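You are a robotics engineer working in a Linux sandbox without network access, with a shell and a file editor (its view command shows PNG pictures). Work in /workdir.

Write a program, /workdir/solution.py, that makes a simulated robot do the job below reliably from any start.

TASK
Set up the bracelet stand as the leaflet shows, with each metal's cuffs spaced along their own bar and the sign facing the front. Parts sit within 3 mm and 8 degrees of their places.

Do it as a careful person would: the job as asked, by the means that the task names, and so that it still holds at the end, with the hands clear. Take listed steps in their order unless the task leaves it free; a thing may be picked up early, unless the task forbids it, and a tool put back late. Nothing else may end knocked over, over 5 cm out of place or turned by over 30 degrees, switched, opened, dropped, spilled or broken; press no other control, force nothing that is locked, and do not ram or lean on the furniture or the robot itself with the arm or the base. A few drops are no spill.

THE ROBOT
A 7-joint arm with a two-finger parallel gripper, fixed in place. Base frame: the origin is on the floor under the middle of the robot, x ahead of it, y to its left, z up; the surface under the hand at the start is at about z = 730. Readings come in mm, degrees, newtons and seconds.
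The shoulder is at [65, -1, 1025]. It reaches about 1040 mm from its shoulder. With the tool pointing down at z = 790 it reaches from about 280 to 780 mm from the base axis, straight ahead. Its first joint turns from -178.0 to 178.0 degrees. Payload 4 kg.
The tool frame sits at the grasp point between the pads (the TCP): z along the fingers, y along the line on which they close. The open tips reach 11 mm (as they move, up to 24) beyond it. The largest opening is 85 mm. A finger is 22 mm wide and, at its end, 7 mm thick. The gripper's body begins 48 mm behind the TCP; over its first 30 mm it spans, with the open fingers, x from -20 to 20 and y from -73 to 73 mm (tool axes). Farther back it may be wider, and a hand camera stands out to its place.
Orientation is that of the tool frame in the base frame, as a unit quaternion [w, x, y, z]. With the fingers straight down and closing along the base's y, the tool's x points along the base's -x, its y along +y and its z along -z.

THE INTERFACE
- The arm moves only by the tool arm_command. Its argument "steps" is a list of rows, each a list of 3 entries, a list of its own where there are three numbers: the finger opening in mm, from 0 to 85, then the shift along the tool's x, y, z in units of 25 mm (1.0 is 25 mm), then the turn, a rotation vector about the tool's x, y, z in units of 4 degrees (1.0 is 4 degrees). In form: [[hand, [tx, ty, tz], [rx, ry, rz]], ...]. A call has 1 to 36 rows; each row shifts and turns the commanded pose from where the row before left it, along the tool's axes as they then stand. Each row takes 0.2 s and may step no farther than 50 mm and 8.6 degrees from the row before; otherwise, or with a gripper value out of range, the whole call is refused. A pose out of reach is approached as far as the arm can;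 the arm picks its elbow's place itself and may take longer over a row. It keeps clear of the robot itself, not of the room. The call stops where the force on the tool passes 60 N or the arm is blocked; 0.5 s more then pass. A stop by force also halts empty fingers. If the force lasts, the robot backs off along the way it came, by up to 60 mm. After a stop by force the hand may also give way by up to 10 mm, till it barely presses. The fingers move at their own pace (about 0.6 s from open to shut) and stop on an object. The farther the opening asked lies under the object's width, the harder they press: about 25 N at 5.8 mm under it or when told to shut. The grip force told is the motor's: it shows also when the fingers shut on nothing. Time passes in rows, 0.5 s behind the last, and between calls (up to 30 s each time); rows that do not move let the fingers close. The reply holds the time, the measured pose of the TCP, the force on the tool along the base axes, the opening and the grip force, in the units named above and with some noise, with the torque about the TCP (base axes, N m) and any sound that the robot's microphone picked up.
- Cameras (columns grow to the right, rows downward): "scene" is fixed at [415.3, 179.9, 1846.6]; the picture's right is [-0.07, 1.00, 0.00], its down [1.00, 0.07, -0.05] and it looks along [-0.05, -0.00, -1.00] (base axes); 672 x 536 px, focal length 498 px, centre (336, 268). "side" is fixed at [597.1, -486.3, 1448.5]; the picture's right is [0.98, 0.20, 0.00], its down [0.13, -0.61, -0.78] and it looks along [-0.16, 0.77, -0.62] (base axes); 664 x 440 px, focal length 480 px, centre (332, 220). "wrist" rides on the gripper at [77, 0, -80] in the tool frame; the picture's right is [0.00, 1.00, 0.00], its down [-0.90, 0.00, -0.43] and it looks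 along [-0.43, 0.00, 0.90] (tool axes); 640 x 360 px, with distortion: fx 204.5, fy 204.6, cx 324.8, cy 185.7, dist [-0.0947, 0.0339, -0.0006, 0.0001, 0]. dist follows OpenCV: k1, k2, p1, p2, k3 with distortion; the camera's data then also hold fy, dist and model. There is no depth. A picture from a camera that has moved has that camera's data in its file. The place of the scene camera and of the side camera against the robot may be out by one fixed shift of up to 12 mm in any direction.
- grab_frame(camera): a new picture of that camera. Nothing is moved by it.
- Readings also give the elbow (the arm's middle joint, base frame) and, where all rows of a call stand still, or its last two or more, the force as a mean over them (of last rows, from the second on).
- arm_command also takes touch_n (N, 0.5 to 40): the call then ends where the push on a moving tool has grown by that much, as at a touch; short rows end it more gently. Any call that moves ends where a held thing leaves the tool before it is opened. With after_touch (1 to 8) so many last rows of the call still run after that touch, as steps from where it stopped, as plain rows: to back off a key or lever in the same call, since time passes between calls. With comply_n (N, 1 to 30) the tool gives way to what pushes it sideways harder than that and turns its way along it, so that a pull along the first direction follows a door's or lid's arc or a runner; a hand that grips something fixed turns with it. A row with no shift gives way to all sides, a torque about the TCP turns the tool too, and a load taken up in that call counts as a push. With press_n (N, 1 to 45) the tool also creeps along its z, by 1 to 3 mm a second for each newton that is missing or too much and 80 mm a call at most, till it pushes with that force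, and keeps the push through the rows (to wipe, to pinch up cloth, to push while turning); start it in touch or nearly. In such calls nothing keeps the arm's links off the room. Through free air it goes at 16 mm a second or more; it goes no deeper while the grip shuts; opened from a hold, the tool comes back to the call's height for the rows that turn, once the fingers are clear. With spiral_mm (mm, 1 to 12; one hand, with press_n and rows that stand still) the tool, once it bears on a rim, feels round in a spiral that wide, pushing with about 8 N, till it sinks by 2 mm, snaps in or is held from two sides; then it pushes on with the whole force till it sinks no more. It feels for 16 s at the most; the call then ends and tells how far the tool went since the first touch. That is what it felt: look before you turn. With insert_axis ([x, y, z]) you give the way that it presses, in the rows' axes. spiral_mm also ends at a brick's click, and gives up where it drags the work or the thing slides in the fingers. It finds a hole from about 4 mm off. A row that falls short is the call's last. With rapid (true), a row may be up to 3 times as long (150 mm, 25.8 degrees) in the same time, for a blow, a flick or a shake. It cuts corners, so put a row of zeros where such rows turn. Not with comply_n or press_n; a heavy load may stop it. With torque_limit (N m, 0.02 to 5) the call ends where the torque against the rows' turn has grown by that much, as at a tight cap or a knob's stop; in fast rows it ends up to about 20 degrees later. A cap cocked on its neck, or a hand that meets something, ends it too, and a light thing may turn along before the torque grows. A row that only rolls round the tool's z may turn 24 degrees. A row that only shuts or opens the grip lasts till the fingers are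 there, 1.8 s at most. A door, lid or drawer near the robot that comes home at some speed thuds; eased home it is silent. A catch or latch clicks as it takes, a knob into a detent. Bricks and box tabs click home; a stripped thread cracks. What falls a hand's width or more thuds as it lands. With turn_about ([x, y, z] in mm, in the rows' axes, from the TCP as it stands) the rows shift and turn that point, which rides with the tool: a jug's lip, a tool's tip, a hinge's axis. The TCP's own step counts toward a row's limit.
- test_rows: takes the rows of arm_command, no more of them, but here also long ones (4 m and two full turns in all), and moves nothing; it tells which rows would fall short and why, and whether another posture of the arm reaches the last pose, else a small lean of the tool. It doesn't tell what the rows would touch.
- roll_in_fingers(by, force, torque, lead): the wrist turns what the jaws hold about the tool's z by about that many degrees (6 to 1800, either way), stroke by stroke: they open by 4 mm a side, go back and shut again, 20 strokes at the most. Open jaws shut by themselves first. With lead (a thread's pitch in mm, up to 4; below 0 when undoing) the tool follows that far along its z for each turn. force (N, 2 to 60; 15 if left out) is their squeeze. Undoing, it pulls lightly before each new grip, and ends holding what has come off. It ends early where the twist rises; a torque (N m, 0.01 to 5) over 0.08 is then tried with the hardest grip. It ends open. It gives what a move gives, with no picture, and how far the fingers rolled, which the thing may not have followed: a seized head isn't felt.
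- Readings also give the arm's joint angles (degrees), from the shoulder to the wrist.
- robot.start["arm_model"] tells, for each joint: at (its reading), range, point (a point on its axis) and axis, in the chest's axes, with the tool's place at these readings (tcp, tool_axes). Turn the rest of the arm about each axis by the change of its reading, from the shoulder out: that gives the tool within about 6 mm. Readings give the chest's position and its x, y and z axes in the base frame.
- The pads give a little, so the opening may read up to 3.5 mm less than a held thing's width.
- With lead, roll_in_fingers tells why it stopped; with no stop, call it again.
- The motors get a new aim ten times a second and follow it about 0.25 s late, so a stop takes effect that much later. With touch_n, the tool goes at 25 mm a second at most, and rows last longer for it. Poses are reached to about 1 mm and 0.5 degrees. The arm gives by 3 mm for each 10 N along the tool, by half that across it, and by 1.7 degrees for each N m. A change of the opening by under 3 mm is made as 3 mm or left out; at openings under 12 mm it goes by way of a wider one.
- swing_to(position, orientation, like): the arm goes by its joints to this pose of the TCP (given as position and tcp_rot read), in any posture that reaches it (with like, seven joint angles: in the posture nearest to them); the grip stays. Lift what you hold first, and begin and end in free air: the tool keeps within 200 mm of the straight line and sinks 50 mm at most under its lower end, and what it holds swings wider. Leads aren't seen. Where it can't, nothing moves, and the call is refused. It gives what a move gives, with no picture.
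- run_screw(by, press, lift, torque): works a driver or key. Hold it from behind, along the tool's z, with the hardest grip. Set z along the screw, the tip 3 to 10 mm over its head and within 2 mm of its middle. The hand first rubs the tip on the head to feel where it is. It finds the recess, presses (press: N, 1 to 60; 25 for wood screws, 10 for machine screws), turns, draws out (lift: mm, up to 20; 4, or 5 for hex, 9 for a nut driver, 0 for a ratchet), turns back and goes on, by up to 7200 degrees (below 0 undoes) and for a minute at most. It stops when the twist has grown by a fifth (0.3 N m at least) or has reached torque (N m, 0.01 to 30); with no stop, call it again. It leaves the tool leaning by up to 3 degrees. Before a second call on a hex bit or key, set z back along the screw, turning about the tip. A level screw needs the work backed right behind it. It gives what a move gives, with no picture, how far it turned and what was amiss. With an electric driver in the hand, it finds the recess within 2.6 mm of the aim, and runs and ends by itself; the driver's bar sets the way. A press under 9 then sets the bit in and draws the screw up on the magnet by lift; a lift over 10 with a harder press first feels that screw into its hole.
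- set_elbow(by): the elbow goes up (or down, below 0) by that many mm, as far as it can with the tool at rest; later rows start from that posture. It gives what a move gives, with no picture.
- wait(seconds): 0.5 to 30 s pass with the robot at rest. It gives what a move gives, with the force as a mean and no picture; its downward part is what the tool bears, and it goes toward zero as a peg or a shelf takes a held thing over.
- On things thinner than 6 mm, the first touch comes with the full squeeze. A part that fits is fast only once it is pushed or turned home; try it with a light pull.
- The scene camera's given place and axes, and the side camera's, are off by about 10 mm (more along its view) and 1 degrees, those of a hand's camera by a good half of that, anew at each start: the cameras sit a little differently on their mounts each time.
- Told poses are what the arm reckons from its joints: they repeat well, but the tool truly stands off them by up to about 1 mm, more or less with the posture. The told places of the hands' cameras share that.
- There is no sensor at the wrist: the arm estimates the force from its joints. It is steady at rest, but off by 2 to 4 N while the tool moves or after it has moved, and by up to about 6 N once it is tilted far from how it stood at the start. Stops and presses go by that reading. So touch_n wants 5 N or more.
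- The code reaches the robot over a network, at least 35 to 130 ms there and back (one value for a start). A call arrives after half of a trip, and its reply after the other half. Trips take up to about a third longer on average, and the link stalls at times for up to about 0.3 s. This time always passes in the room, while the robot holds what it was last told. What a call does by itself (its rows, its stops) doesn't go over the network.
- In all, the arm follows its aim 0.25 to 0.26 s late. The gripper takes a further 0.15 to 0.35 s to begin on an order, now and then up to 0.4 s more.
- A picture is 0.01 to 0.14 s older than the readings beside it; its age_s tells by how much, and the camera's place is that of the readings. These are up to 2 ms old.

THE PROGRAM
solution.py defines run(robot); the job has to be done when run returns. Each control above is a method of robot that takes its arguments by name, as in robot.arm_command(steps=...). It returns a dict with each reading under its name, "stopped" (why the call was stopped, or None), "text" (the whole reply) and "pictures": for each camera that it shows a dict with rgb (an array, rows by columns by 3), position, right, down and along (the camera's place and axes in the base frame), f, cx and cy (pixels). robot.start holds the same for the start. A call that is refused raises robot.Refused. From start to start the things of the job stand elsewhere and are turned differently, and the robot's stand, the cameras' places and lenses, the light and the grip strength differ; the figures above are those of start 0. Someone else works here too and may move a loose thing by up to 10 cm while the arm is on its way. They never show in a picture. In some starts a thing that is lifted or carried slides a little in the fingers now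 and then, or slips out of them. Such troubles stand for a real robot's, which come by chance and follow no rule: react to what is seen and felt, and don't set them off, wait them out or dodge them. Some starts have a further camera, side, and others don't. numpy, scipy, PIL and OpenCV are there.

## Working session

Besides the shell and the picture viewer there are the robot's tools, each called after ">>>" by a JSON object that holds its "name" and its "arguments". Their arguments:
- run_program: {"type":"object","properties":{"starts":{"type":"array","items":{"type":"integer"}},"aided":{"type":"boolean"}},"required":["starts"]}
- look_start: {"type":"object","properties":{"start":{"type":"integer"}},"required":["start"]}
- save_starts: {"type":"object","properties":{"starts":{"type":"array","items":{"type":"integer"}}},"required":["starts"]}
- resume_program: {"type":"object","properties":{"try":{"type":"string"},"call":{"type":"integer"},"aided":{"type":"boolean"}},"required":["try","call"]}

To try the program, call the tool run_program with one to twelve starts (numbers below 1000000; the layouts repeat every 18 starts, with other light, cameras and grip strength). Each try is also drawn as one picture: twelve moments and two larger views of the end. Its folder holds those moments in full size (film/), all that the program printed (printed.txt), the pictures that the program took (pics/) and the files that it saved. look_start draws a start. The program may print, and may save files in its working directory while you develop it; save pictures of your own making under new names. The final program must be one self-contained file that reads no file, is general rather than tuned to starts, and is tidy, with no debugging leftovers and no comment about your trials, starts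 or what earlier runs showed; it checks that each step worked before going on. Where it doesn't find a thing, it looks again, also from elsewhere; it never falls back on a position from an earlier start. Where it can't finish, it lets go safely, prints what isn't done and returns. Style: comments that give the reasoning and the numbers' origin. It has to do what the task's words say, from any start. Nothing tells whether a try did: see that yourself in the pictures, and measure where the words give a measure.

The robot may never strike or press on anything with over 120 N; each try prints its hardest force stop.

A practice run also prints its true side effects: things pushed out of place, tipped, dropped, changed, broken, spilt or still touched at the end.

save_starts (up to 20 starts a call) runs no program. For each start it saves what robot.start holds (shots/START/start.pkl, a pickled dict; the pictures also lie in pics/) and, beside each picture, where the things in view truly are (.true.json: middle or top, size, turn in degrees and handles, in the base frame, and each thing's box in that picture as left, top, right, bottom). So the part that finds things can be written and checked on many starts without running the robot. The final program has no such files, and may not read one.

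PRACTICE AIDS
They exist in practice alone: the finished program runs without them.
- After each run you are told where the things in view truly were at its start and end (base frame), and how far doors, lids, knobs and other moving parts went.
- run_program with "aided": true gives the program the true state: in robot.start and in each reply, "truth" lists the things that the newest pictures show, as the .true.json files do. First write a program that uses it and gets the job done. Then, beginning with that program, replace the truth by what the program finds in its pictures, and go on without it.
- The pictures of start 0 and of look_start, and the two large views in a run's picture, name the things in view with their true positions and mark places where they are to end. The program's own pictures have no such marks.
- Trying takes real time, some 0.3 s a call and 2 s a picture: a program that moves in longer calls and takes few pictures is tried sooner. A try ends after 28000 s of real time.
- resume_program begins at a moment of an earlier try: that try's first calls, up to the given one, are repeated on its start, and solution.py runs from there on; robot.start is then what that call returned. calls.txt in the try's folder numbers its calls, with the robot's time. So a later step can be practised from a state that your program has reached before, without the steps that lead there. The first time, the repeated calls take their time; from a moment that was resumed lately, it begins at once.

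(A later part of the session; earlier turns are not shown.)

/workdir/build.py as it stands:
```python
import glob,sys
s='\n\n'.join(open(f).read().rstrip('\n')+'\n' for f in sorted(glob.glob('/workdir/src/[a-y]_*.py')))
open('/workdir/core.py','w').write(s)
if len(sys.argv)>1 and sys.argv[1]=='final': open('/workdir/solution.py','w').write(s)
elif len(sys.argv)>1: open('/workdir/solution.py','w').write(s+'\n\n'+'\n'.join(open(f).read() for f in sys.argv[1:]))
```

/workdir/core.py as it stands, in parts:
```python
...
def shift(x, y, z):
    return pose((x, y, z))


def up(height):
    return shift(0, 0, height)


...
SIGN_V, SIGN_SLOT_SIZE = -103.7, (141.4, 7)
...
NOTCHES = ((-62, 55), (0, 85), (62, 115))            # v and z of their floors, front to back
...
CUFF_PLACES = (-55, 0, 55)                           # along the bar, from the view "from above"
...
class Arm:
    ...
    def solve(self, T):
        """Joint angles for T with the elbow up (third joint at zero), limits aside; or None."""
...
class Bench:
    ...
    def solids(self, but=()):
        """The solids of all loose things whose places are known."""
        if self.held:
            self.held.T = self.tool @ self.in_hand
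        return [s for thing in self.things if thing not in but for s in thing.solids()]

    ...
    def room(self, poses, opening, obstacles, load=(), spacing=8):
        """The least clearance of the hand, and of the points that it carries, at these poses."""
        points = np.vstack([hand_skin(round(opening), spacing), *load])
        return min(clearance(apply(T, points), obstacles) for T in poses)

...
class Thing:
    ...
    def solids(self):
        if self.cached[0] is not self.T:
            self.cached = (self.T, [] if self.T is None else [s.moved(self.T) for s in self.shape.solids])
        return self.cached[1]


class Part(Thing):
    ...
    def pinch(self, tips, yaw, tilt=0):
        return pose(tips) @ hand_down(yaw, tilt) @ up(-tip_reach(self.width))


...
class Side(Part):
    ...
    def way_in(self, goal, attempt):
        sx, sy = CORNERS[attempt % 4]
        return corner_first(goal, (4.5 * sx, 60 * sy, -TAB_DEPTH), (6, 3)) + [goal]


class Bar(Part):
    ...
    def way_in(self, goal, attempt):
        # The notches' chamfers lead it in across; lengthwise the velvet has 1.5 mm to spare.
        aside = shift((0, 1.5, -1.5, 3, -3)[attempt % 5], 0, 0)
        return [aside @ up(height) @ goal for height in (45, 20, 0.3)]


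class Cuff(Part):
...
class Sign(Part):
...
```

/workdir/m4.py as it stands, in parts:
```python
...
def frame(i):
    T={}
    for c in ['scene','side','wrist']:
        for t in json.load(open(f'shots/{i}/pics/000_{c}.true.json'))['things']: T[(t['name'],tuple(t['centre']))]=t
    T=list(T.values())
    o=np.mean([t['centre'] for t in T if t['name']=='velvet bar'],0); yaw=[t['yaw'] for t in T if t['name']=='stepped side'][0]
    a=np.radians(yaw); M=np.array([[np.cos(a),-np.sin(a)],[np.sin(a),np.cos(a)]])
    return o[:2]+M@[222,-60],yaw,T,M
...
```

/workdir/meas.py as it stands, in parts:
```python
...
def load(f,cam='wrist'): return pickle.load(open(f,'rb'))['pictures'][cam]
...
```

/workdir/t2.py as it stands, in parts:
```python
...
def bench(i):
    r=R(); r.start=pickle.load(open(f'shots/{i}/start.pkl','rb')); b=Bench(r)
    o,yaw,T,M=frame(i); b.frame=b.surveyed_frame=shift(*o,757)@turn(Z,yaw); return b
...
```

```bash
cd /workdir && cat src/f_parts.py src/g_survey.py x_survey.py t2.py t3.py
```

```text
# ---------------------------------------------------------------- the parts

class Thing:
    """Something loose on the table; T is its pose, or None while that is not known."""

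    def __init__(self, name, shape, T=None):
        self.name, self.shape, self.T = name, shape, T
        self.cached = (None, [])

    def solids(self):
        if self.cached[0] is not self.T:
            self.cached = (self.T, [] if self.T is None else [s.moved(self.T) for s in self.shape.solids])
        return self.cached[1]


class Part(Thing):
    """A part of the stand. Each kind tells:

    width, opening: how thick it is where gripped, and how far the fingers open around it;
    twins: the turns that it may as well have, in the hand and on the stand;
    slack: how far it may be off along and about its own axes when it is looked at;
    rests: its poses over the ground, for a search;
    grips(): poses of the tool in its frame, the best first;
    way_in(goal, attempt): its poses from over its place to where it is let go.
    """
    twins, rests = HALF_TURN, ()
    overlook = 55                                    # mm over the grip, the part shows past the tips

    def __init__(self, name, T=None):
        super().__init__(name, self.shape, T)
        self.goal = None

    def slack(self, T):
        """How far it may be off along and about its axes, when it is about at T."""
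        return self.play if T[2, 2] > np.cos(np.radians(12)) else (2, 2, 2, 6, 6, 6)

    def pinch(self, tips, yaw, tilt=0):
        return pose(tips) @ hand_down(yaw, tilt) @ up(-tip_reach(self.width))


def corner_first(goal, corner, leans, kept=0.0):
    """The way of a tenon into a slot that has only half a mm to spare on each side.

    The part leans, so that one corner of the tenon is lowest. That corner dips in 2 mm short of
    the slot's corner and slides there, a little too far: the arm gives, and the slot's walls set
    the place. Then the part comes upright about that corner, but for the share kept.
    """
    sx, sy = np.sign(corner[:2])

    def at(share, aside, depth):
        lean = turn(Y, sx * leans[0] * min(share, 1) * (share > kept)) @ turn(X, -sy * leans[1] * share)
        return (goal @ shift(corner[0] + sx * aside, corner[1] + sy * aside, -depth)
                @ lean @ pose(-np.array(corner)))

    return [at(1, -2, -28), at(1, -2, -5), at(1, -2, 2), at(1, 1.2, 2.5), at(kept, 0.8, 3.5),
            at(kept, 0, 4.5)]


CORNERS = ((1, -1), (-1, 1), (-1, -1), (1, 1))


class Side(Part):
    shape, width, opening = SIDE, 9, 22
    twins, play, overlook = (np.eye(4),), (1.5, 1.5, 1, 1, 1, 1), 72

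    def grips(self):
        # On the middle step, near over the centre of mass; the high step passes under the palm.
        return [self.pinch((0, 12, 76), yaw, tilt) for tilt in (0, 10, -10, 20) for yaw in (90, -90)]

    def way_in(self, goal, attempt):
        sx, sy = CORNERS[attempt % 4]
        return corner_first(goal, (4.5 * sx, 60 * sy, -TAB_DEPTH), (6, 3)) + [goal]


class Bar(Part):
    shape, width, opening = BAR, 2 * BAR_RADIUS, 38
    twins, play = BAR.twins, (3, 3, 0.5, 6, 0.3, 2)

    def grips(self):
        # Off the middle towards the camera, which then has the near end in view.
        return [self.pinch((along, 0, -6), 0, tilt) for tilt in (0, 10, -10, 20, -20)
                for along in (25, 0)]

    def way_in(self, goal, attempt):
        # The notches' chamfers lead it in across; lengthwise the velvet has 1.5 mm to spare.
        aside = shift((0, 1.5, -1.5, 3, -3)[attempt % 5], 0, 0)
        return [aside @ up(height) @ goal for height in (45, 20, 0.3)]


class Cuff(Part):
    shape, width, opening = CUFF, CUFF_WIDTH, 25
    play, overlook = (3, 1.5, 0.7, 1, 2, 4), 62

    def grips(self):
        # Edge to edge on the front of the arc: over the top the fingers would meet the bar.
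        return [self.pinch((0, -25.5 + 0.2 * tilt, -8 - 0.25 * tilt), 90, tilt)
                for tilt in (0, 10, 20, 30, 40)]

    def way_in(self, goal, attempt):
        # The gap passes the bar with 3 mm to spare on either side.
        aside = shift(0, (0, 2.5, -2.5, 5, -5)[attempt % 5], 0)
        return [aside @ up(74) @ goal, aside @ up(57) @ goal, aside @ up(22) @ goal,
                up(12) @ goal, up(0.3) @ goal]


class Post(Part):
    shape, width, opening = POST, 16.6, 36
    twins, play, overlook = POST.twins, (3, 3, 0.5, 0.5, 0.5, 0.01), 66
    rests = (up(PEG_DEPTH),)

    def grips(self):
        return [self.pinch((0, 0, 14 + 0.2 * abs(tilt)), yaw, tilt)
                for tilt in (0, 15, -15, 30, -30) for yaw in (0, 15, -15, 30, -30, 45)]

    def way_in(self, goal, attempt):
        # The peg may be turned by 4 degrees at most; later attempts try to either side.
        sx, sy = CORNERS[attempt % 4]
        turned = goal @ turn(Z, (0, 4, -4, 8, -8)[attempt % 5])
        return corner_first(turned, (6.9 * sx, 6.9 * sy, -PEG_DEPTH), (6, 6)) + [turned]


class Ring(Part):
    shape, width, opening = RING, 22, 34
    twins, play = [turn(Z, angle) for angle in range(0, 360, 15)], (3, 3, 0.3, 0.3, 0.3, 0.01)
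    # Flat, leaning on an edge of the mat or board, or on its rim.
    rests = [up(4)] + [up(11 * np.sin(np.radians(tilt)) + 4 * np.cos(np.radians(tilt)))
                       @ turn(Z, yaw) @ turn(Y, tilt) for tilt, yaws in ((40, (0, 90, 180, 270)),
                                                                         (90, (0, 45, 90, 135)))
                       for yaw in yaws]

    def grips(self):
        # The lowest corner of the tips stays 1.5 mm over the ground.
        return [self.pinch((0.2 * tilt, 0, 11 * np.sin(np.radians(abs(tilt))) - 2.5), 0, tilt)
                for tilt in (0, 10, -10, 18, -18, 26, -26)]

    def way_in(self, goal, attempt):
        return [up(height - goal[2, 3]) @ goal for height in (85, 68)] + [up(0.5) @ goal]


class Sign(Part):
    shape, width, opening = SIGN, 6, 14
    twins, play = (np.eye(4),), (1.5, 1, 1, 1.5, 0.5, 1)

    def grips(self):
        # By its top edge, between two cuffs: the copper cuffs hang only 10 mm behind it.
        return [self.pinch((along, 0, 42 - 8 + 0.1 * abs(tilt)), yaw, tilt)
                for tilt in (0, 10, -10, 20, -20, 30, -30) for along in (27.5, -27.5)
                for yaw in (0, 180)]

    def way_in(self, goal, attempt):
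        # It stays leaning to the front, away from the bar, and drops the last mm when let go.
        corner = (70 * CORNERS[attempt % 2][0], -3, 0)
        way = corner_first(goal, corner, (2, 8), kept=0.6)
        return way + [up(-2) @ way[-1]]
# ---------------------------------------------------------------- finding things

WORK_AREA = (-530, 595, -180, 405)                   # u and v: the table, as far back as the arm reaches


def near_views(bench, target, distance, yaw, tilt):
    """Viewpoints onto target, those most like the one asked for first."""
    choices = itertools.product(range(-180, 180, 15), range(-30, 50, 10), (0, 30, 60))
    for by, new_tilt, farther in sorted(choices, key=lambda c: abs(c[0]) / 2 + abs(c[1] - tilt) + c[2] / 2):
        yield bench.viewpoint(target, distance + farther, yaw + by, new_tilt)


def find_stand(bench):
    """Sets the frame to some mm. Returns a picture from high over the base board."""
    arm, pictures = bench.arm, bench.robot.start["pictures"]
    frame = find_mat(pictures.values())
    azimuth = np.degrees(np.arctan2(arm.tool[1, 3], arm.tool[0, 3]))
    if not any(arm.face(share * azimuth) for share in (1, 0.7, 0.3)):
        raise Trouble("the arm does not get into its working posture")
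    for azimuth in (0, 45, 0, -45):
        if frame is None and arm.face(azimuth):      # the arm may have hidden the mat: look past it
            frame = find_mat([bench.picture(camera) for camera in pictures])
    if frame is None:
        raise Trouble("the mat with the kit is not to be seen")
    bench.frame = bench.surveyed_frame = frame
    bench.visit(near_views(bench, BOARD[0], 430, 90, 0))
    picture = bench.picture()
    closer = find_mat([picture])
    if closer is not None and apart(closer, frame)[0] < 60:
        bench.frame = bench.surveyed_frame = closer
    return picture


def tour(bench, shift_by=0):
    """Pictures of the whole work area. They differ widely in direction, which is what tells the
    camera's error on its mount from an error in the stand's place."""
    pictures = []
    for u, v, yaw, tilt in ((-240, 30, 90, 0), (-90, 150, 170, -10), (-20, -60, 180, -20),
                            (110, 170, 90, 30), (340, 170, 45, 20), (440, 20, 45, 25),
                            (250, -70, 0, -10)):
        if bench.visit(near_views(bench, (u + shift_by, v, MAT_Z), 270, yaw + shift_by, tilt)):
            pictures.append(bench.picture())
    return pictures


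def refit(bench, part, views, T=None, slack=None):
    """Fits the part, from T or where it is thought to be. Returns the pose and how well it fits."""
    others = bench.solids([part]) + FIXTURES.solids
    T, share, seen = fit(part.shape, part.T if T is None else T, views, others, slack or part.slack(part.T))
    return T, share * min(1, seen / 15)


def can_rest(part, T, others):
    """Whether the pose is free of other things and, if it leans, has something to lean on."""
    points = apply(T, np.vstack([part.shape.skin, [0, 0, 0]]))
    room, levels = clearance(points, others), ground(points[:, 0], points[:, 1])
    leans = np.abs(T[2, :3]).max() < np.cos(np.radians(15))
    return room > -2 and (not leans or room < 2 or np.ptp(levels) > 0)


def candidates(bench, part, views, area):
    """Poses in the area that fit the part's shape, with their scores, the best first."""
    others = bench.solids([part]) + FIXTURES.solids[2:]      # all but mat and board
    for view in views:
        view.explain(others)
    found = []
    for T in scan(part.shape, part.rests, views, area, 2.5, 18):
        close = nearest(views, T[:3, 3], 4)
        T = fit(part.shape, T, close, others + FIXTURES.solids[:2], part.slack(T), reaches=(3, 2, 1.5))[0]
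        if can_rest(part, T, others):
            found.append((T, likeness(part.shape, T, close, others)[0]))
    found.sort(key=lambda result: -result[1])
    return [(T, score) for k, (T, score) in enumerate(found)
            if all(apart(T, better)[0] > 15 for better, _ in found[:k])]


def find_leaflet(bench, leaflet, views):
    for view in views:
        view.explain(bench.solids([leaflet]))
    rests = [up(6) @ turn(Z, yaw) for yaw in range(-20, 21, 4)]
    fits = [fit(LEAFLET, T, views, [], (20, 20, 1, 1, 0.2, 4), reaches=(9, 6, 4, 2.5))
            for T in scan(LEAFLET, rests, views, (-90, 135, 200, 380), 4, 6)]
    return max(fits, key=lambda result: result[1], default=(None, 0, 0))[:2]
def kit():
    sides=[Side('s',shift(*p,-4.5)) for p in SIDE_HOLDERS]
    bars=[Bar('b',shift(u,60,-6)@turn(Z,90)) for u in (-167,-222,-277)]
    cuffs=[Cuff('c',shift(u,v,17)) for v in RACK_V for u in RACK_PLACES]
    return sides+bars+cuffs+[Sign('sign',shift(*SIGN_HOLDER,-18)),Thing('leaflet',LEAFLET,shift(50,230,TABLE_Z))]
def run(robot):
    r=Recorder(robot)
    try:
        b=Bench(r); b.things=kit()
        pics=[find_stand(b)]; print('frame',to_twist(b.frame),b.arm.reading['joint angles'])
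        pics+=tour(b)
        print('share',b.calibrate(pics),to_twist(b.frame),to_twist(b.mount_error),len(pics))
        print([ (n,x['clock'],x['joint angles'][2]) for n,k,x in r.log if 'joint angles' in x])
    except Exception: traceback.print_exc(file=__import__('sys').stdout)
    r.save()
from core import *
import pickle,time,sys
from m4 import frame
class R: pass
def bench(i):
    r=R(); r.start=pickle.load(open(f'shots/{i}/start.pkl','rb')); b=Bench(r)
    o,yaw,T,M=frame(i); b.frame=b.surveyed_frame=shift(*o,757)@turn(Z,yaw); return b
def best(b,part,poses,obst):
    out=[]
    for g in part.grips():
        row=[]
        for t in part.twins:
            Ts=[P@t@g for P in poses]
            if Ts[0][2,2]>-0.6: continue
            if any(b.posture(T) is None for T in Ts): continue
            row.append(b.room([up(0)@T for T in Ts],part.opening,obst,spacing=4))
        out.append(round(max(row),1) if row else None)
    return out
if __name__=='__main__':
  for i in map(int,sys.argv[1:]):
    b=bench(i); print('layout',i)
    sides=[Side('s',shift(*p,-4.5)) for p in SIDE_HOLDERS]
    bars=[Bar('b',shift(u,60,-6)@turn(Z,90)) for u in (-167,-222,-277)]
    cuffs=[Cuff('c',shift(u,v,17)) for v in RACK_V for u in RACK_PLACES]
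    sign=Sign('sign',shift(*SIGN_HOLDER,-18)); post=Post('p',shift(200,200,-14)); ring=Ring('r',shift(0,-150,-23))
    b.things=sides+bars+cuffs+[sign,post,ring]
    goals=[shift(100,0,0),shift(-100,0,0)]+[shift(0,v,z+6) for v,z in NOTCHES]+[shift(u,v,z+6-15.2) for v,z in NOTCHES[::-1] for u in CUFF_PLACES]+[shift(*HOLE,0),shift(*HOLE,14),shift(0,SIGN_V,-12)]
    for p,g in zip(sides+bars+cuffs+[post,ring,sign],goals):
        t=time.time(); ob=b.obstacles([p])
        print(p.name,p.T[:3,3],'pick',best(b,p,[p.T,up(p.overlook)@p.T],ob)[:14],'place',best(b,p,p.way_in(g,0),ob)[:14],round(time.time()-t,1)); p.T=g
from off import *
from m4 import frame
res={}
for i in map(int,sys.argv[1:]):
    b,pics=surveyed(i); views=[b.view(p) for p in pics]; t=time.time()
    o,yaw,T,M=frame(i); p=[x for x in T if x['name']=='ring post'][0]
    L,s=find_leaflet(b,b.things[-1],views); print(i,'L',round(s,2),end=''); t=time.time()
    b.things[-1].T=L
    post=Post('p'); b.things.append(post)
    c=candidates(b,post,views,WORK_AREA); print('  post true',(M.T@(p['centre'][:2]-o)).round(),[(*T[:2,3].round().astype(int).tolist(),round(float(s),2)) for T,s in c[:2]],round(time.time()-t,1)); t=time.time()
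    post.T=c[0][0]
    ring=Ring('r'); c=candidates(b,ring,views,WORK_AREA); print('  rings',[(*T[:3,3].round().astype(int).tolist(),int(np.degrees(np.arccos(T[2,2]))),round(float(s),2)) for T,s in c[:4]],round(time.time()-t,1))
    pickle.dump((L,post.T,c),open(f'v/s{i}.pkl','wb'))
```

View /workdir/start0/pics/000_side.png

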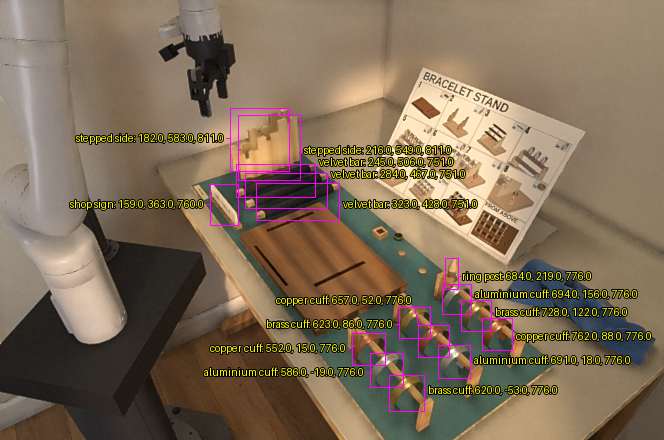

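```bash
cd /workdir && cat m4.py mont.py; ls v | head -80; ls runs/009_start0 runs/009_start0/pics; cat shots/0/pics/*scene*.true.json | head -c 2500
```

```text
from meas import *
import json
def frame(i):
    T={}
    for c in ['scene','side','wrist']:
        for t in json.load(open(f'shots/{i}/pics/000_{c}.true.json'))['things']: T[(t['name'],tuple(t['centre']))]=t
    T=list(T.values())
    o=np.mean([t['centre'] for t in T if t['name']=='velvet bar'],0); yaw=[t['yaw'] for t in T if t['name']=='stepped side'][0]
    a=np.radians(yaw); M=np.array([[np.cos(a),-np.sin(a)],[np.sin(a),np.cos(a)]])
    return o[:2]+M@[222,-60],yaw,T,M
if __name__=='__main__':
  out=[];out2=[];out3=[]
  for i in range(18):
    o,yaw,T,M=frame(i); s=pickle.load(open(f'shots/{i}/start.pkl','rb'))['pictures']
    p=[t for t in T if t['name']=='ring post'][0]
    print(i,o.round(),yaw,'post',(M.T@(p['centre'][:2]-o)).round(),p['centre'][2],p['yaw']-yaw,[t['yaw']-yaw for t in T if t['name']=='shop sign'])
    v=V(s['side'],o,yaw); v.c0[2]-=757; v.set(np.zeros(6))
    out.append(v.ortho((-170,272+0.49*210,-15+0.87*210),(1,0,0),(0,-0.49,-0.87),450,240,1.1))
    out3.append(v.ortho((-330,-105,45),(1,0,0),(0,0,-1),190,80,0.6))
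    v=V(s['scene'],o,yaw); v.c0[2]-=757; v.set(np.zeros(6))
    im=v.ortho((-450,300,-18),(1,0,0),(0,-1,0),1050,520,1.6); cv2.putText(im,str(i),(5,20),0,0.7,(0,0,255),2); out2.append(im)
  a=len(out)
  mont(out,'v/a1.png',5,1); mont(out3,'v/a2.png',6,1); mont(['v/a1.png'],'v/a.png',1,1)
  A,B=cv2.imread('v/a1.png'),cv2.imread('v/a2.png'); B=cv2.resize(B,(A.shape[1],B.shape[0])); cv2.imwrite('v/a.png',np.vstack([A,B]))
  mont(out2,'v/b.png',3,1)
import sys, cv2, numpy as np
def mont(files, out, cols=3, scale=1.0):
    ims=[cv2.imread(f) if isinstance(f,str) else f for f in files]
    ims=[cv2.resize(i,None,fx=scale,fy=scale,interpolation=cv2.INTER_AREA if scale<1 else cv2.INTER_CUBIC) for i in ims]
    h=max(i.shape[0] for i in ims); w=max(i.shape[1] for i in ims)
    rows=(len(ims)+cols-1)//cols
    M=np.zeros((rows*h,cols*w,3),np.uint8)
    for k,i in enumerate(ims):
        M[(k//cols)*h:(k//cols)*h+i.shape[0],(k%cols)*w:(k%cols)*w+i.shape[1]]=i
    cv2.imwrite(out,M)
if __name__=="__main__":
    mont(sys.argv[4:],sys.argv[1],int(sys.argv[2]),float(sys.argv[3]))
a.png
a1.png
a2.png
b.png
o1.txt
o2.txt
s0.pkl
s1.pkl
s10.pkl
s11.pkl
s12.pkl
s13.pkl
s14.pkl
s15.pkl
s16.pkl
s17.pkl
s2.pkl
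s3.pkl
s4.pkl
s5.pkl
s6.pkl
s7.pkl
s8.pkl
s9.pkl
runs/009_start0:
calls.txt
film
film.png
log.pkl
pics
printed.txt
solution.py

runs/009_start0/pics:
000_scene.json
000_scene.png
000_side.json
000_side.png
000_wrist.json
000_wrist.png
004_wrist.json
004_wrist.png
007_wrist.json
007_wrist.png
009_wrist.json
009_wrist.png
012_wrist.json
012_wrist.png
014_wrist.json
014_wrist.png
018_wrist.json
018_wrist.png
020_wrist.json
020_wrist.png
023_wrist.json
023_wrist.png
{"time_s": 0.0, "things": [{"name": "stepped side", "centre": [182.0, 583.0, 811.0], "size": [9.0, 170.0, 144.0], "yaw": -45.0, "tilt": 0, "foot_top_z": [739.0, 882.0], "box": [504, 162, 586, 229]}, {"name": "stepped side", "centre": [216.0, 549.0, 811.0], "size": [9.0, 170.0, 144.0], "yaw": -45.0, "tilt": 0, "foot_top_z": [739.0, 882.0], "box": [486, 177, 568, 244]}, {"name": "velvet bar", "centre": [245.0, 506.0, 751.0], "size": [224.0, 24.0, 24.0], "yaw": 45.0, "tilt": 0, "foot_top_z": [739.0, 763.0], "box": [455, 186, 529, 267]}, {"name": "velvet bar", "centre": [284.0, 467.0, 751.0], "size": [224.0, 24.0, 24.0], "yaw": 45.0, "tilt": 0, "foot_top_z": [739.0, 763.0], "box": [437, 203, 511, 283]}, {"name": "velvet bar", "centre": [323.0, 428.0, 751.0], "size": [224.0, 24.0, 24.0], "yaw": 45.0, "tilt": 0, "foot_top_z": [739.0, 763.0], "box": [418, 219, 492, 300]}, {"name": "copper cuff", "centre": [657.0, 52.0, 776.0], "size": [13.0, 58.0, 54.0], "yaw": -45.0, "tilt": 0, "foot_top_z": [749.0, 803.0], "box": [259, 392, 282, 418]}, {"name": "copper cuff", "centre": [552.0, 15.0, 776.0], "size": [13.0, 58.0, 54.0], "yaw": -45.0, "tilt": 0, "foot_top_z": [749.0, 803.0], "box": [245, 342, 268, 367]}, {"name": "copper cuff", "centre": [762.0, 88.0, 776.0], "size": [13.0, 58.0, 54.0], "yaw": -45.0, "tilt": 0, "foot_top_z":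 [749.0, 803.0], "box": [273, 443, 296, 470]}, {"name": "brass cuff", "centre": [620.0, -53.0, 776.0], "size": [13.0, 58.0, 54.0], "yaw": -45.0, "tilt": 0, "foot_top_z": [749.0, 803.0], "box": [211, 372, 234, 397]}, {"name": "brass cuff", "centre": [623.0, 86.0, 776.0], "size": [13.0, 58.0, 54.0], "yaw": -45.0, "tilt": 0, "foot_top_z": [749.0, 803.0], "box": [276, 377, 299, 403]}, {"name": "brass cuff", "centre": [728.0, 122.0, 776.0], "size": [13.0, 58.0, 54.0], "yaw": -45.0, "tilt": 0, "foot_top_z": [749.0, 803.0], "box": [290, 428, 313, 455]}, {"name": "aluminium cuff", "centre": [694.0, 156.0, 776.0], "size": [13.0, 58.0, 54.0], "yaw": -45.0, "tilt": 0, "foot_top_z": [749.0, 803.0], "box": [308, 413, 330, 439]}, {"name": "aluminium cuff", "centre": [691.0, 18.0, 776.0], "size": [13.0, 58.0, 54.0], "yaw": -45.0, "tilt": 0, "foot_top_z": [749.0, 803.0], "box": [242, 407, 265, 433]}, {"name": "aluminium cuff", "centre": [586.0, -19.0, 776.0], "size": [13.0, 58.0, 54.0], "yaw": -45.0, "tilt": 0, "foot_top_z": [749.0, 803.0], "box": [228, 357, 251, 382]}, {"name": "shop sign", "centre": [159.0, 363.0, 760.0], "size": [140.0, 6.0, 42.0], "yaw": -
```

```bash
cd /workdir && python3 build.py && OMP_NUM_THREADS=1 python3 t2.py 3 11 | cut -c1-260; python3 - <<'E'
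import pickle,numpy as np
s=pickle.load(open('/workdir/shots/0/start.pkl','rb'))
print(s.keys()); print(s['arm_model'])
E
```

```text
layout 3
s [-329.    70.    -4.5] pick [np.float64(3.0), np.float64(3.0), np.float64(11.7), None, None, np.float64(11.7), np.float64(14.6), None] place [20, None, 20, None, 20, 20, 20, None] 0.1
s [-377.    70.    -4.5] pick [None, None, 20, None, None, 20, 20, None] place [20, None, 20, None, 20, None, 20, None] 0.1
b [-167.   60.   -6.] pick [np.float64(-4.4), np.float64(-4.4), np.float64(-4.4), np.float64(-4.4), np.float64(-0.3), np.float64(-4.4), np.float64(-4.4), np.float64(-4.4), None, np.float64(-4.4)] place [20, 20, 20, 20, 20, 20, 20, 20, 20, 20] 0.3
b [-222.   60.   -6.] pick [np.float64(7.3), np.float64(7.3), np.float64(5.4), np.float64(5.4), np.float64(5.4), np.float64(5.4), np.float64(3.5), np.float64(3.5), np.float64(3.5), np.float64(3.5)] place [20, 20, 20, 20, 20, 20, 20, 20, 20, 20] 0.3
b [-277.   60.   -6.] pick [np.float64(7.3), np.float64(7.3), np.float64(5.4), np.float64(5.4), np.float64(5.4), np.float64(5.4), np.float64(3.5), np.float64(3.5), np.float64(3.5), np.float64(3.5)] place [20, 20, 20, 20, 20, 20, 20, 20, 20, 20] 0.3
c [287. -70.  17.] pick [np.float64(5.7), np.float64(8.8), np.float64(12.3), np.float64(12.1), np.float64(10.3)] place [np.float64(2.5), np.float64(0.8), np.float64(-0.5), None, None] 0.2
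c [335. -70.  17.] pick [np.float64(7.4), np.float64(11.8), np.float64(13.6), np.float64(14.3), np.float64(10.3)] place [np.float64(2.5), np.float64(0.8), np.float64(-0.5), None, None] 0.2
c [383. -70.  17.] pick [np.float64(5.7), np.float64(8.8), np.float64(12.3), np.float64(12.1), np.float64(10.3)] place [np.float64(2.5), np.float64(0.8), np.float64(-0.5), None, None] 0.1
c [287.  30.  17.] pick [np.float64(5.7), np.float64(8.8), np.float64(12.3), np.float64(12.1), np.float64(3.0)] place [np.float64(2.5), np.float64(0.8), np.float64(-0.5), None, None] 0.2
c [335.  30.  17.] pick [np.float64(7.4), np.float64(11.8), np.float64(13.6), np.float64(14.3), np.float64(10.2)] place [np.float64(2.5), np.float64(0.8), np.float64(-0.5), None, None] 0.2
c [383.  30.  17.] pick [np.float64(5.7), np.float64(8.8), np.float64(12.3), np.float64(12.1), np.float64(3.0)] place [np.float64(2.5), np.float64(0.8), np.float64(-0.5), None, None] 0.2
c [287. 130.  17.] pick [None, np.float64(8.8), np.float64(12.3), np.float64(12.1), np.float64(3.0)] place [np.float64(2.5), np.float64(0.8), None, None, None] 0.2
c [335. 130.  17.] pick [None, np.float64(11.8), np.float64(13.6), np.float64(14.3), np.float64(10.2)] place [np.float64(2.5), np.float64(0.8), None, None, None] 0.2
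c [383. 130.  17.] pick [None, None, np.float64(12.3), np.float64(12.1), np.float64(3.0)] place [np.float64(2.5), np.float64(0.8), None, None, None] 0.1
p [200. 200. -14.] pick [None, None, None, None, None, None, np.float64(19.5), np.float64(19.5), np.float64(18.3), np.float64(19.5), np.float64(15.5), np.float64(19.5), np.float64(19.5), np.float64(19.5)] place [np.float64(15.4), np.float64(15.4), np.float64(1
r [   0. -150.  -23.] pick [np.float64(2.5), np.float64(-0.6), np.float64(-3.1), np.float64(-2.1), np.float64(-2.1), np.float64(-2.0), np.float64(-0.7)] place [np.float64(3.8), np.float64(4.8), np.float64(4.8), np.float64(4.8), np.float64(4.8), np.float64(4.3)
sign [-237. -102.  -18.] pick [20, 20, 20, 20, 20, 20, 20, 20, 20, 20, 20, 20, 20, 20] place [np.float64(-0.1), np.float64(-0.1), np.float64(-0.1), np.float64(-0.1), np.float64(-1.6), np.float64(-1.6), np.float64(-1.6), np.float64(-1.6), np.float64(-1.6), np.f
layout 11
s [-329.    70.    -4.5] pick [np.float64(3.0), None, np.float64(11.7), None, np.float64(-2.3), np.float64(11.7), None, None] place [20, 20, 20, 20, 20, 20, 20, 20] 0.1
s [-377.    70.    -4.5] pick [20, 20, 20, None, 20, 20, 20, None] place [20, None, 20, None, 20, 20, None, None] 0.1
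b [-167.   60.   -6.] pick [np.float64(-4.4), np.float64(-4.4), None, None, np.float64(-0.3), np.float64(-4.4), None, None, np.float64(3.5), np.float64(-4.4)] place [20, 20, 20, 20, 20, 20, 20, 20, 20, 20] 0.3
b [-222.   60.   -6.] pick [np.float64(7.3), np.float64(7.3), None, None, np.float64(5.4), np.float64(5.4), None, None, np.float64(3.5), np.float64(3.5)] place [20, 20, 20, 20, 20, 20, 20, 20, 20, 20] 0.2
b [-277.   60.   -6.] pick [np.float64(7.3), np.float64(7.3), None, None, np.float64(5.4), np.float64(5.4), None, None, np.float64(3.5), np.float64(3.5)] place [20, 20, 20, 20, 20, 20, 20, 20, 20, 20] 0.2
c [287. -70.  17.] pick [np.float64(5.7), np.float64(8.8), np.float64(12.3), np.float64(12.1), np.float64(10.3)] place [np.float64(2.5), np.float64(0.8), np.float64(-0.5), np.float64(-1.4), None] 0.2
c [335. -70.  17.] pick [np.float64(7.4), np.float64(11.8), np.float64(13.6), np.float64(14.3), np.float64(10.3)] place [np.float64(2.5), np.float64(0.8), np.float64(-0.5), np.float64(-1.4), None] 0.3
c [383. -70.  17.] pick [np.float64(5.7), np.float64(8.8), np.float64(12.3), np.float64(12.1), np.float64(10.3)] place [np.float64(2.5), np.float64(0.8), np.float64(-0.5), np.float64(-1.4), np.float64(-1.9)] 0.3
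c [287.  30.  17.] pick [np.float64(5.7), np.float64(8.8), np.float64(12.3), np.float64(12.1), np.float64(3.0)] place [np.float64(2.5), np.float64(0.8), None, None, None] 0.2
c [335.  30.  17.] pick [np.float64(7.4), np.float64(11.8), np.float64(13.6), np.float64(14.3), np.float64(10.2)] place [np.float64(2.5), np.float64(0.8), np.float64(-0.5), None, None] 0.3
c [383.  30.  17.] pick [np.float64(5.7), np.float64(8.8), np.float64(12.3), np.float64(12.1), np.float64(3.0)] place [np.float64(2.5), np.float64(0.8), np.float64(-0.5), np.float64(-1.4), None] 0.4
c [287. 130.  17.] pick [np.float64(5.7), np.float64(8.8), np.float64(12.3), np.float64(12.1), np.float64(3.0)] place [np.float64(2.5), None, None, None, None] 0.2
c [335. 130.  17.] pick [np.float64(7.4), np.float64(11.8), np.float64(13.6), np.float64(14.3), np.float64(10.2)] place [np.float64(2.5), np.float64(-3.2), None, None, None] 0.3
c [383. 130.  17.] pick [None, np.float64(8.8), np.float64(12.3), np.float64(12.1), np.float64(3.0)] place [np.float64(2.5), np.float64(0.8), np.float64(-0.5), np.float64(-11.0), None] 0.5
p [200. 200. -14.] pick [np.float64(19.4), np.float64(19.4), np.float64(19.4), np.float64(19.4), np.float64(19.4), np.float64(19.4), np.float64(19.5), 20, np.float64(19.5), 20, np.float64(19.5), np.float64(19.5), np.float64(19.5), 20] place [np.float64(15.4), 
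r [   0. -150.  -23.] pick [None, np.float64(0.5), np.float64(-3.1), None, np.float64(-2.1), None, np.float64(0.8)] place [np.float64(3.8), np.float64(4.8), np.float64(4.8), np.float64(4.8), np.float64(4.8), np.float64(4.3), np.float64(4.3)] 4.5
sign [-237. -102.  -18.] pick [None, None, None, None, None, None, 20, None, None, None, None, 20, None, None] place [np.float64(-0.1), None, None, None, None, None, None, None, np.float64(-1.6), None, np.float64(-1.6), None, None, None] 0.7
dict_keys(['stopped', 'text', 'clock', 'position', 'tcp_rot', 'ft_force', 'moment', 'gripper_width', 'gripper_force', 'joint angles', 'elbow', 'chest position', 'chest axes', 'pictures', 'arm_model'])
{'at': [74.41, 16.9, -1.72, 94.61, 0.52, 68.49, 103.73], 'range': [[-175.0, 175.0], [-126.0, 126.0], [-175.0, 175.0], [2.0, 145.0], [-175.0, 175.0], [-117.0, 117.0], [-175.0, 175.0]], 'point': [[60.0, 0.0, -128.4], [65.2, -1.4, 0.0], [87.7, 55.7, 201.3], [98.0, 116.2, 402.7], [137.9, 306.1, 326.3], [161.1, 401.9, 287.5], [160.9, 402.0, 120.0]], 'axis': [[0.0, 0.0, 1.0], [-0.9632, 0.2687, 0.0], [-0.0781, -0.28, -0.9568], [-0.9705, 0.2408, 0.0087], [-0.221, -0.9038, 0.3665], [-0.9714, 0.2376, 0.0004], [0.0003, -0.0003, 1.0]], 'slides': [False, False, False, False, False, False, False], 'tcp': [160.8, 402.0, -22.0], 'tool_axes': [[-1.0, 0.0003, 0.0003], [0.0003, 1.0, 0.0003], [-0.0003, 0.0003, -1.0]]}
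```

```bash
cd /workdir && ls runs/003_start7/pics | head -40; cat runs/009_start0/calls.txt | cut -c1-200 | head -30; cat runs/009_start0/printed.txt | cut -c1-600
```

```text
000_scene.json
000_scene.png
000_side.json
000_side.png
000_wrist.json
000_wrist.png
003_wrist.json
003_wrist.png
006_wrist.json
006_wrist.png
008_wrist.json
008_wrist.png
010_wrist.json
010_wrist.png
012_wrist.json
012_wrist.png
016_wrist.json
016_wrist.png
018_wrist.json
018_wrist.png
021_wrist.json
021_wrist.png
023_wrist.json
023_wrist.png
025_wrist.json
025_wrist.png
027_wrist.json
027_wrist.png
030_wrist.json
030_wrist.png
032_wrist.json
032_wrist.png
034_wrist.json
034_wrist.png
036_wrist.json
036_wrist.png
1 7.1 s swing_to
2 9.7 s arm_command
3 9.7 s grab_frame
4 13.8 s arm_command
5 13.9 s grab_frame
6 17.3 s arm_command
7 17.3 s grab_frame
8 19.4 s arm_command
9 19.5 s grab_frame
10 24.2 s arm_command
11 24.3 s grab_frame
12 26.7 s arm_command
13 27.9 s set_elbow
14 27.9 s grab_frame
15 29.9 s arm_command
16 29.9 s grab_frame
17 32.5 s arm_command
18 32.6 s grab_frame
frame [400. 268. 757.   0.   0. -45.] [40.1, 22.9, 10.4, 69.9, -4.1, 87.8, 15.3]
share 0.9494535519125683 [398.91 266.54 756.42   0.01   0.04 -45.06] [ 4.95  1.01 -8.25 -0.36 -0.13  0.19] 8
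[('start', 0.0, -1.7), ('swing_to', 7.1, -0.2), ('arm_command', 9.7, 10.4), ('arm_command', 13.8, 5.7), ('arm_command', 17.3, -9.8), ('arm_command', 19.4, -8.8), ('arm_command', 24.2, -11.0), ('arm_command', 26.7, 26.9), ('set_elbow', 27.9, 19.0), ('arm_command', 29.9, 12.2), ('arm_command', 32.5, 23.1)]
```

```bash
cd /workdir && cat > t5.py <<'E'
from t2 import *
np.set_printoptions(precision=1,suppress=True)
b=bench(0)
bars=[Bar('b',shift(0,v,z+6)) for v,z in NOTCHES]
cuffs=[Cuff('c',shift(u,v,z+6-15.2)) for v,z in NOTCHES for u in CUFF_PLACES]
sides=[Side('s',shift(u,0,0)) for u in (-100,100)]
sign=Sign('s'); way=sign.way_in(shift(0,SIGN_V,-12),0)
for tilt in (0,10,20,30):
  for along in (27.5,):
    for depth in (8,6):
      g=sign.pinch((along,0,42-depth+0.1*tilt),0,tilt)
      for op in (6,14):
        out=[]
        for name,grp in (('bar',bars),('cuff',cuffs),('side',sides)):
            sol=[s for t in grp for s in t.solids()]
            out.append((name,[round(float(b.room([P@g],op,sol,spacing=3)),1) for P in (way[3],way[-1],up(10)@way[-1],up(25)@way[-1])]))
        print(tilt,depth,op,out)
for i in (3,11,6):
  b=bench(i)
  for tilt in (0,10,20,30):
    c=Cuff('c'); g=c.pinch((0,-25.5,-8-0.25*tilt),90,tilt)
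    print(i,tilt,[b.arm.solve(b.frame@up(h)@shift(u,v,z-9.2)@g)[[1,3,4,5]] for (v,z) in NOTCHES[::2] for u in (55,) for h in (0,74)])
E
OMP_NUM_THREADS=1 python3 t5.py
```

```text
0 8 6 [('bar', [11.5, 2.8, 8.7, 17.1]), ('cuff', [4.8, 5.0, 6.9, 11.7]), ('side', [20.0, 20.0, 20.0, 20.0])]
0 8 14 [('bar', [8.4, -0.1, 6.2, 13.1]), ('cuff', [3.5, 3.4, 6.1, 10.2]), ('side', [20.0, 20.0, 20.0, 20.0])]
0 6 6 [('bar', [12.7, 4.1, 10.2, 17.1]), ('cuff', [6.6, 5.0, 8.2, 11.7]), ('side', [20.0, 20.0, 20.0, 20.0])]
0 6 14 [('bar', [9.8, 1.0, 7.8, 13.1]), ('cuff', [5.1, 4.6, 7.4, 10.2]), ('side', [20.0, 20.0, 20.0, 20.0])]
10 8 6 [('bar', [10.6, 1.2, 6.9, 17.1]), ('cuff', [3.8, -0.6, 2.4, 10.7]), ('side', [20.0, 20.0, 20.0, 20.0])]
10 8 14 [('bar', [7.5, -1.6, 4.4, 13.1]), ('cuff', [2.6, -0.5, 0.6, 8.8]), ('side', [20.0, 20.0, 20.0, 20.0])]
10 6 6 [('bar', [11.8, 2.5, 8.3, 17.1]), ('cuff', [5.6, -0.5, 4.2, 11.0]), ('side', [20.0, 20.0, 20.0, 20.0])]
10 6 14 [('bar', [8.9, -0.4, 6.0, 13.1]), ('cuff', [4.3, -0.6, 2.4, 9.1]), ('side', [20.0, 20.0, 20.0, 20.0])]
20 8 6 [('bar', [8.2, -1.4, 4.4, 15.1]), ('cuff', [0.6, -0.5, -0.5, 8.1]), ('side', [20.0, 20.0, 20.0, 20.0])]
20 8 14 [('bar', [5.3, -3.8, 1.4, 13.1]), ('cuff', [-0.4, -0.6, -0.6, 6.6]), ('side', [20.0, 20.0, 20.0, 20.0])]
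20 6 6 [('bar', [9.5, -0.1, 5.7, 16.9]), ('cuff', [2.2, -0.6, 0.9, 8.7]), ('side', [20.0, 20.0, 20.0, 20.0])]
20 6 14 [('bar', [6.5, -2.7, 2.9, 13.1]), ('cuff', [0.6, -0.6, -0.5, 7.3]), ('side', [20.0, 20.0, 20.0, 20.0])]
30 8 6 [('bar', [4.7, -5.2, 0.9, 10.8]), ('cuff', [-0.5, -0.6, -0.6, 5.3]), ('side', [20.0, 20.0, 20.0, 20.0])]
30 8 14 [('bar', [2.3, -7.2, -1.8, 9.1]), ('cuff', [-0.5, -0.6, -0.5, 3.3]), ('side', [20.0, 20.0, 20.0, 20.0])]
30 6 6 [('bar', [6.1, -3.9, 2.3, 12.5]), ('cuff', [-0.5, -0.6, -0.6, 6.0]), ('side', [20.0, 20.0, 20.0, 20.0])]
30 6 14 [('bar', [3.6, -5.9, -0.5, 11.0]), ('cuff', [-0.6, -0.6, -0.6, 4.0]), ('side', [20.0, 20.0, 20.0, 20.0])]
3 0 [array([ 35.9, 103. ,   0. ,  41.1]), array([28.9, 98.4,  0. , 52.7]), array([44.1, 72.1,  0. , 63.8]), array([40.2, 65.2,  0. , 74.6])]
3 10 [array([ 31.9, 114.3,  -6.5,  24.3]), array([ 23.6, 109.7,  -4.4,  37.2]), array([37.8, 86.4, -2.8, 46.1]), array([32.9, 80.1, -2.4, 57.2])]
3 20 [array([ 30.2, 125. , -46.9,   8.4]), array([ 20. , 120.6, -17.1,  21.2]), array([33.4, 99.2, -9.6, 28.2]), array([27.3, 93.5, -7.1, 39.8])]
3 30 [array([  31.8,  134.9, -144.8,   18.3]), array([ 19. , 131.1, -81.3,  10.6]), array([ 31.3, 110.8, -40.7,  11.5]), array([ 23.7, 105.8, -19.7,  22.6])]
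11 0 [array([ 25.7, 125.6,   0. ,  28.7]), array([ 16. , 120.2,   0. ,  43.8]), array([ 27.3, 104.7,   0. ,  48. ]), array([21.3, 98.1,  0. , 60.6])]
11 10 [array([ 24.1, 132.3, -25.3,  19.8]), array([ 13. , 126.7, -14.4,  35.5]), array([ 23.4, 113.7, -11.2,  35.8]), array([ 16.4, 107.1,  -8.6,  49.2])]
11 20 [array([ 25.5, 138. , -66.6,  20. ]), array([ 12.6, 132.7, -36.5,  31.8]), array([ 21.5, 122.2, -34.1,  26.4]), array([ 13.1, 115.8, -23.1,  39.5])]
11 30 [array([ 30.4, 142.1, -89.4,  29.2]), array([ 15.4, 137.7, -58.9,  34.7]), array([ 22.3, 129.9, -70.3,  25.5]), array([ 12.1, 123.9, -46.1,  34.3])]
6 0 [array([ 20.6, 136.9,   0. ,  22.6]), array([  8.6, 130.7,   0. ,  40.7]), array([ 22.2, 113.7,   0. ,  44.1]), array([ 15.5, 106.8,   0. ,  57.7])]
6 10 [array([ 18.8, 145.2, -38.3,  10.8]), array([  4.2, 138.3, -13.2,  30.7]), array([ 17.7, 123.4,  -9.1,  30.3]), array([  9.7, 116.3,  -6.4,  45.3])]
6 20 [array([  21.5,  153.1, -112.2,   17.3]), array([  2.7, 145.8, -40.8,  25. ]), array([ 15.3, 133. , -36.5,  18.1]), array([  5.4, 125.7, -19.5,  33.5])]
6 30 [array([  31.1,  159.7, -125.7,   35.2]), array([  6.1, 152.7, -72.3,  29.4]), array([ 16.3, 142.2, -97.4,  18.7]), array([  3.3, 135. , -47.9,  25.5])]
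```

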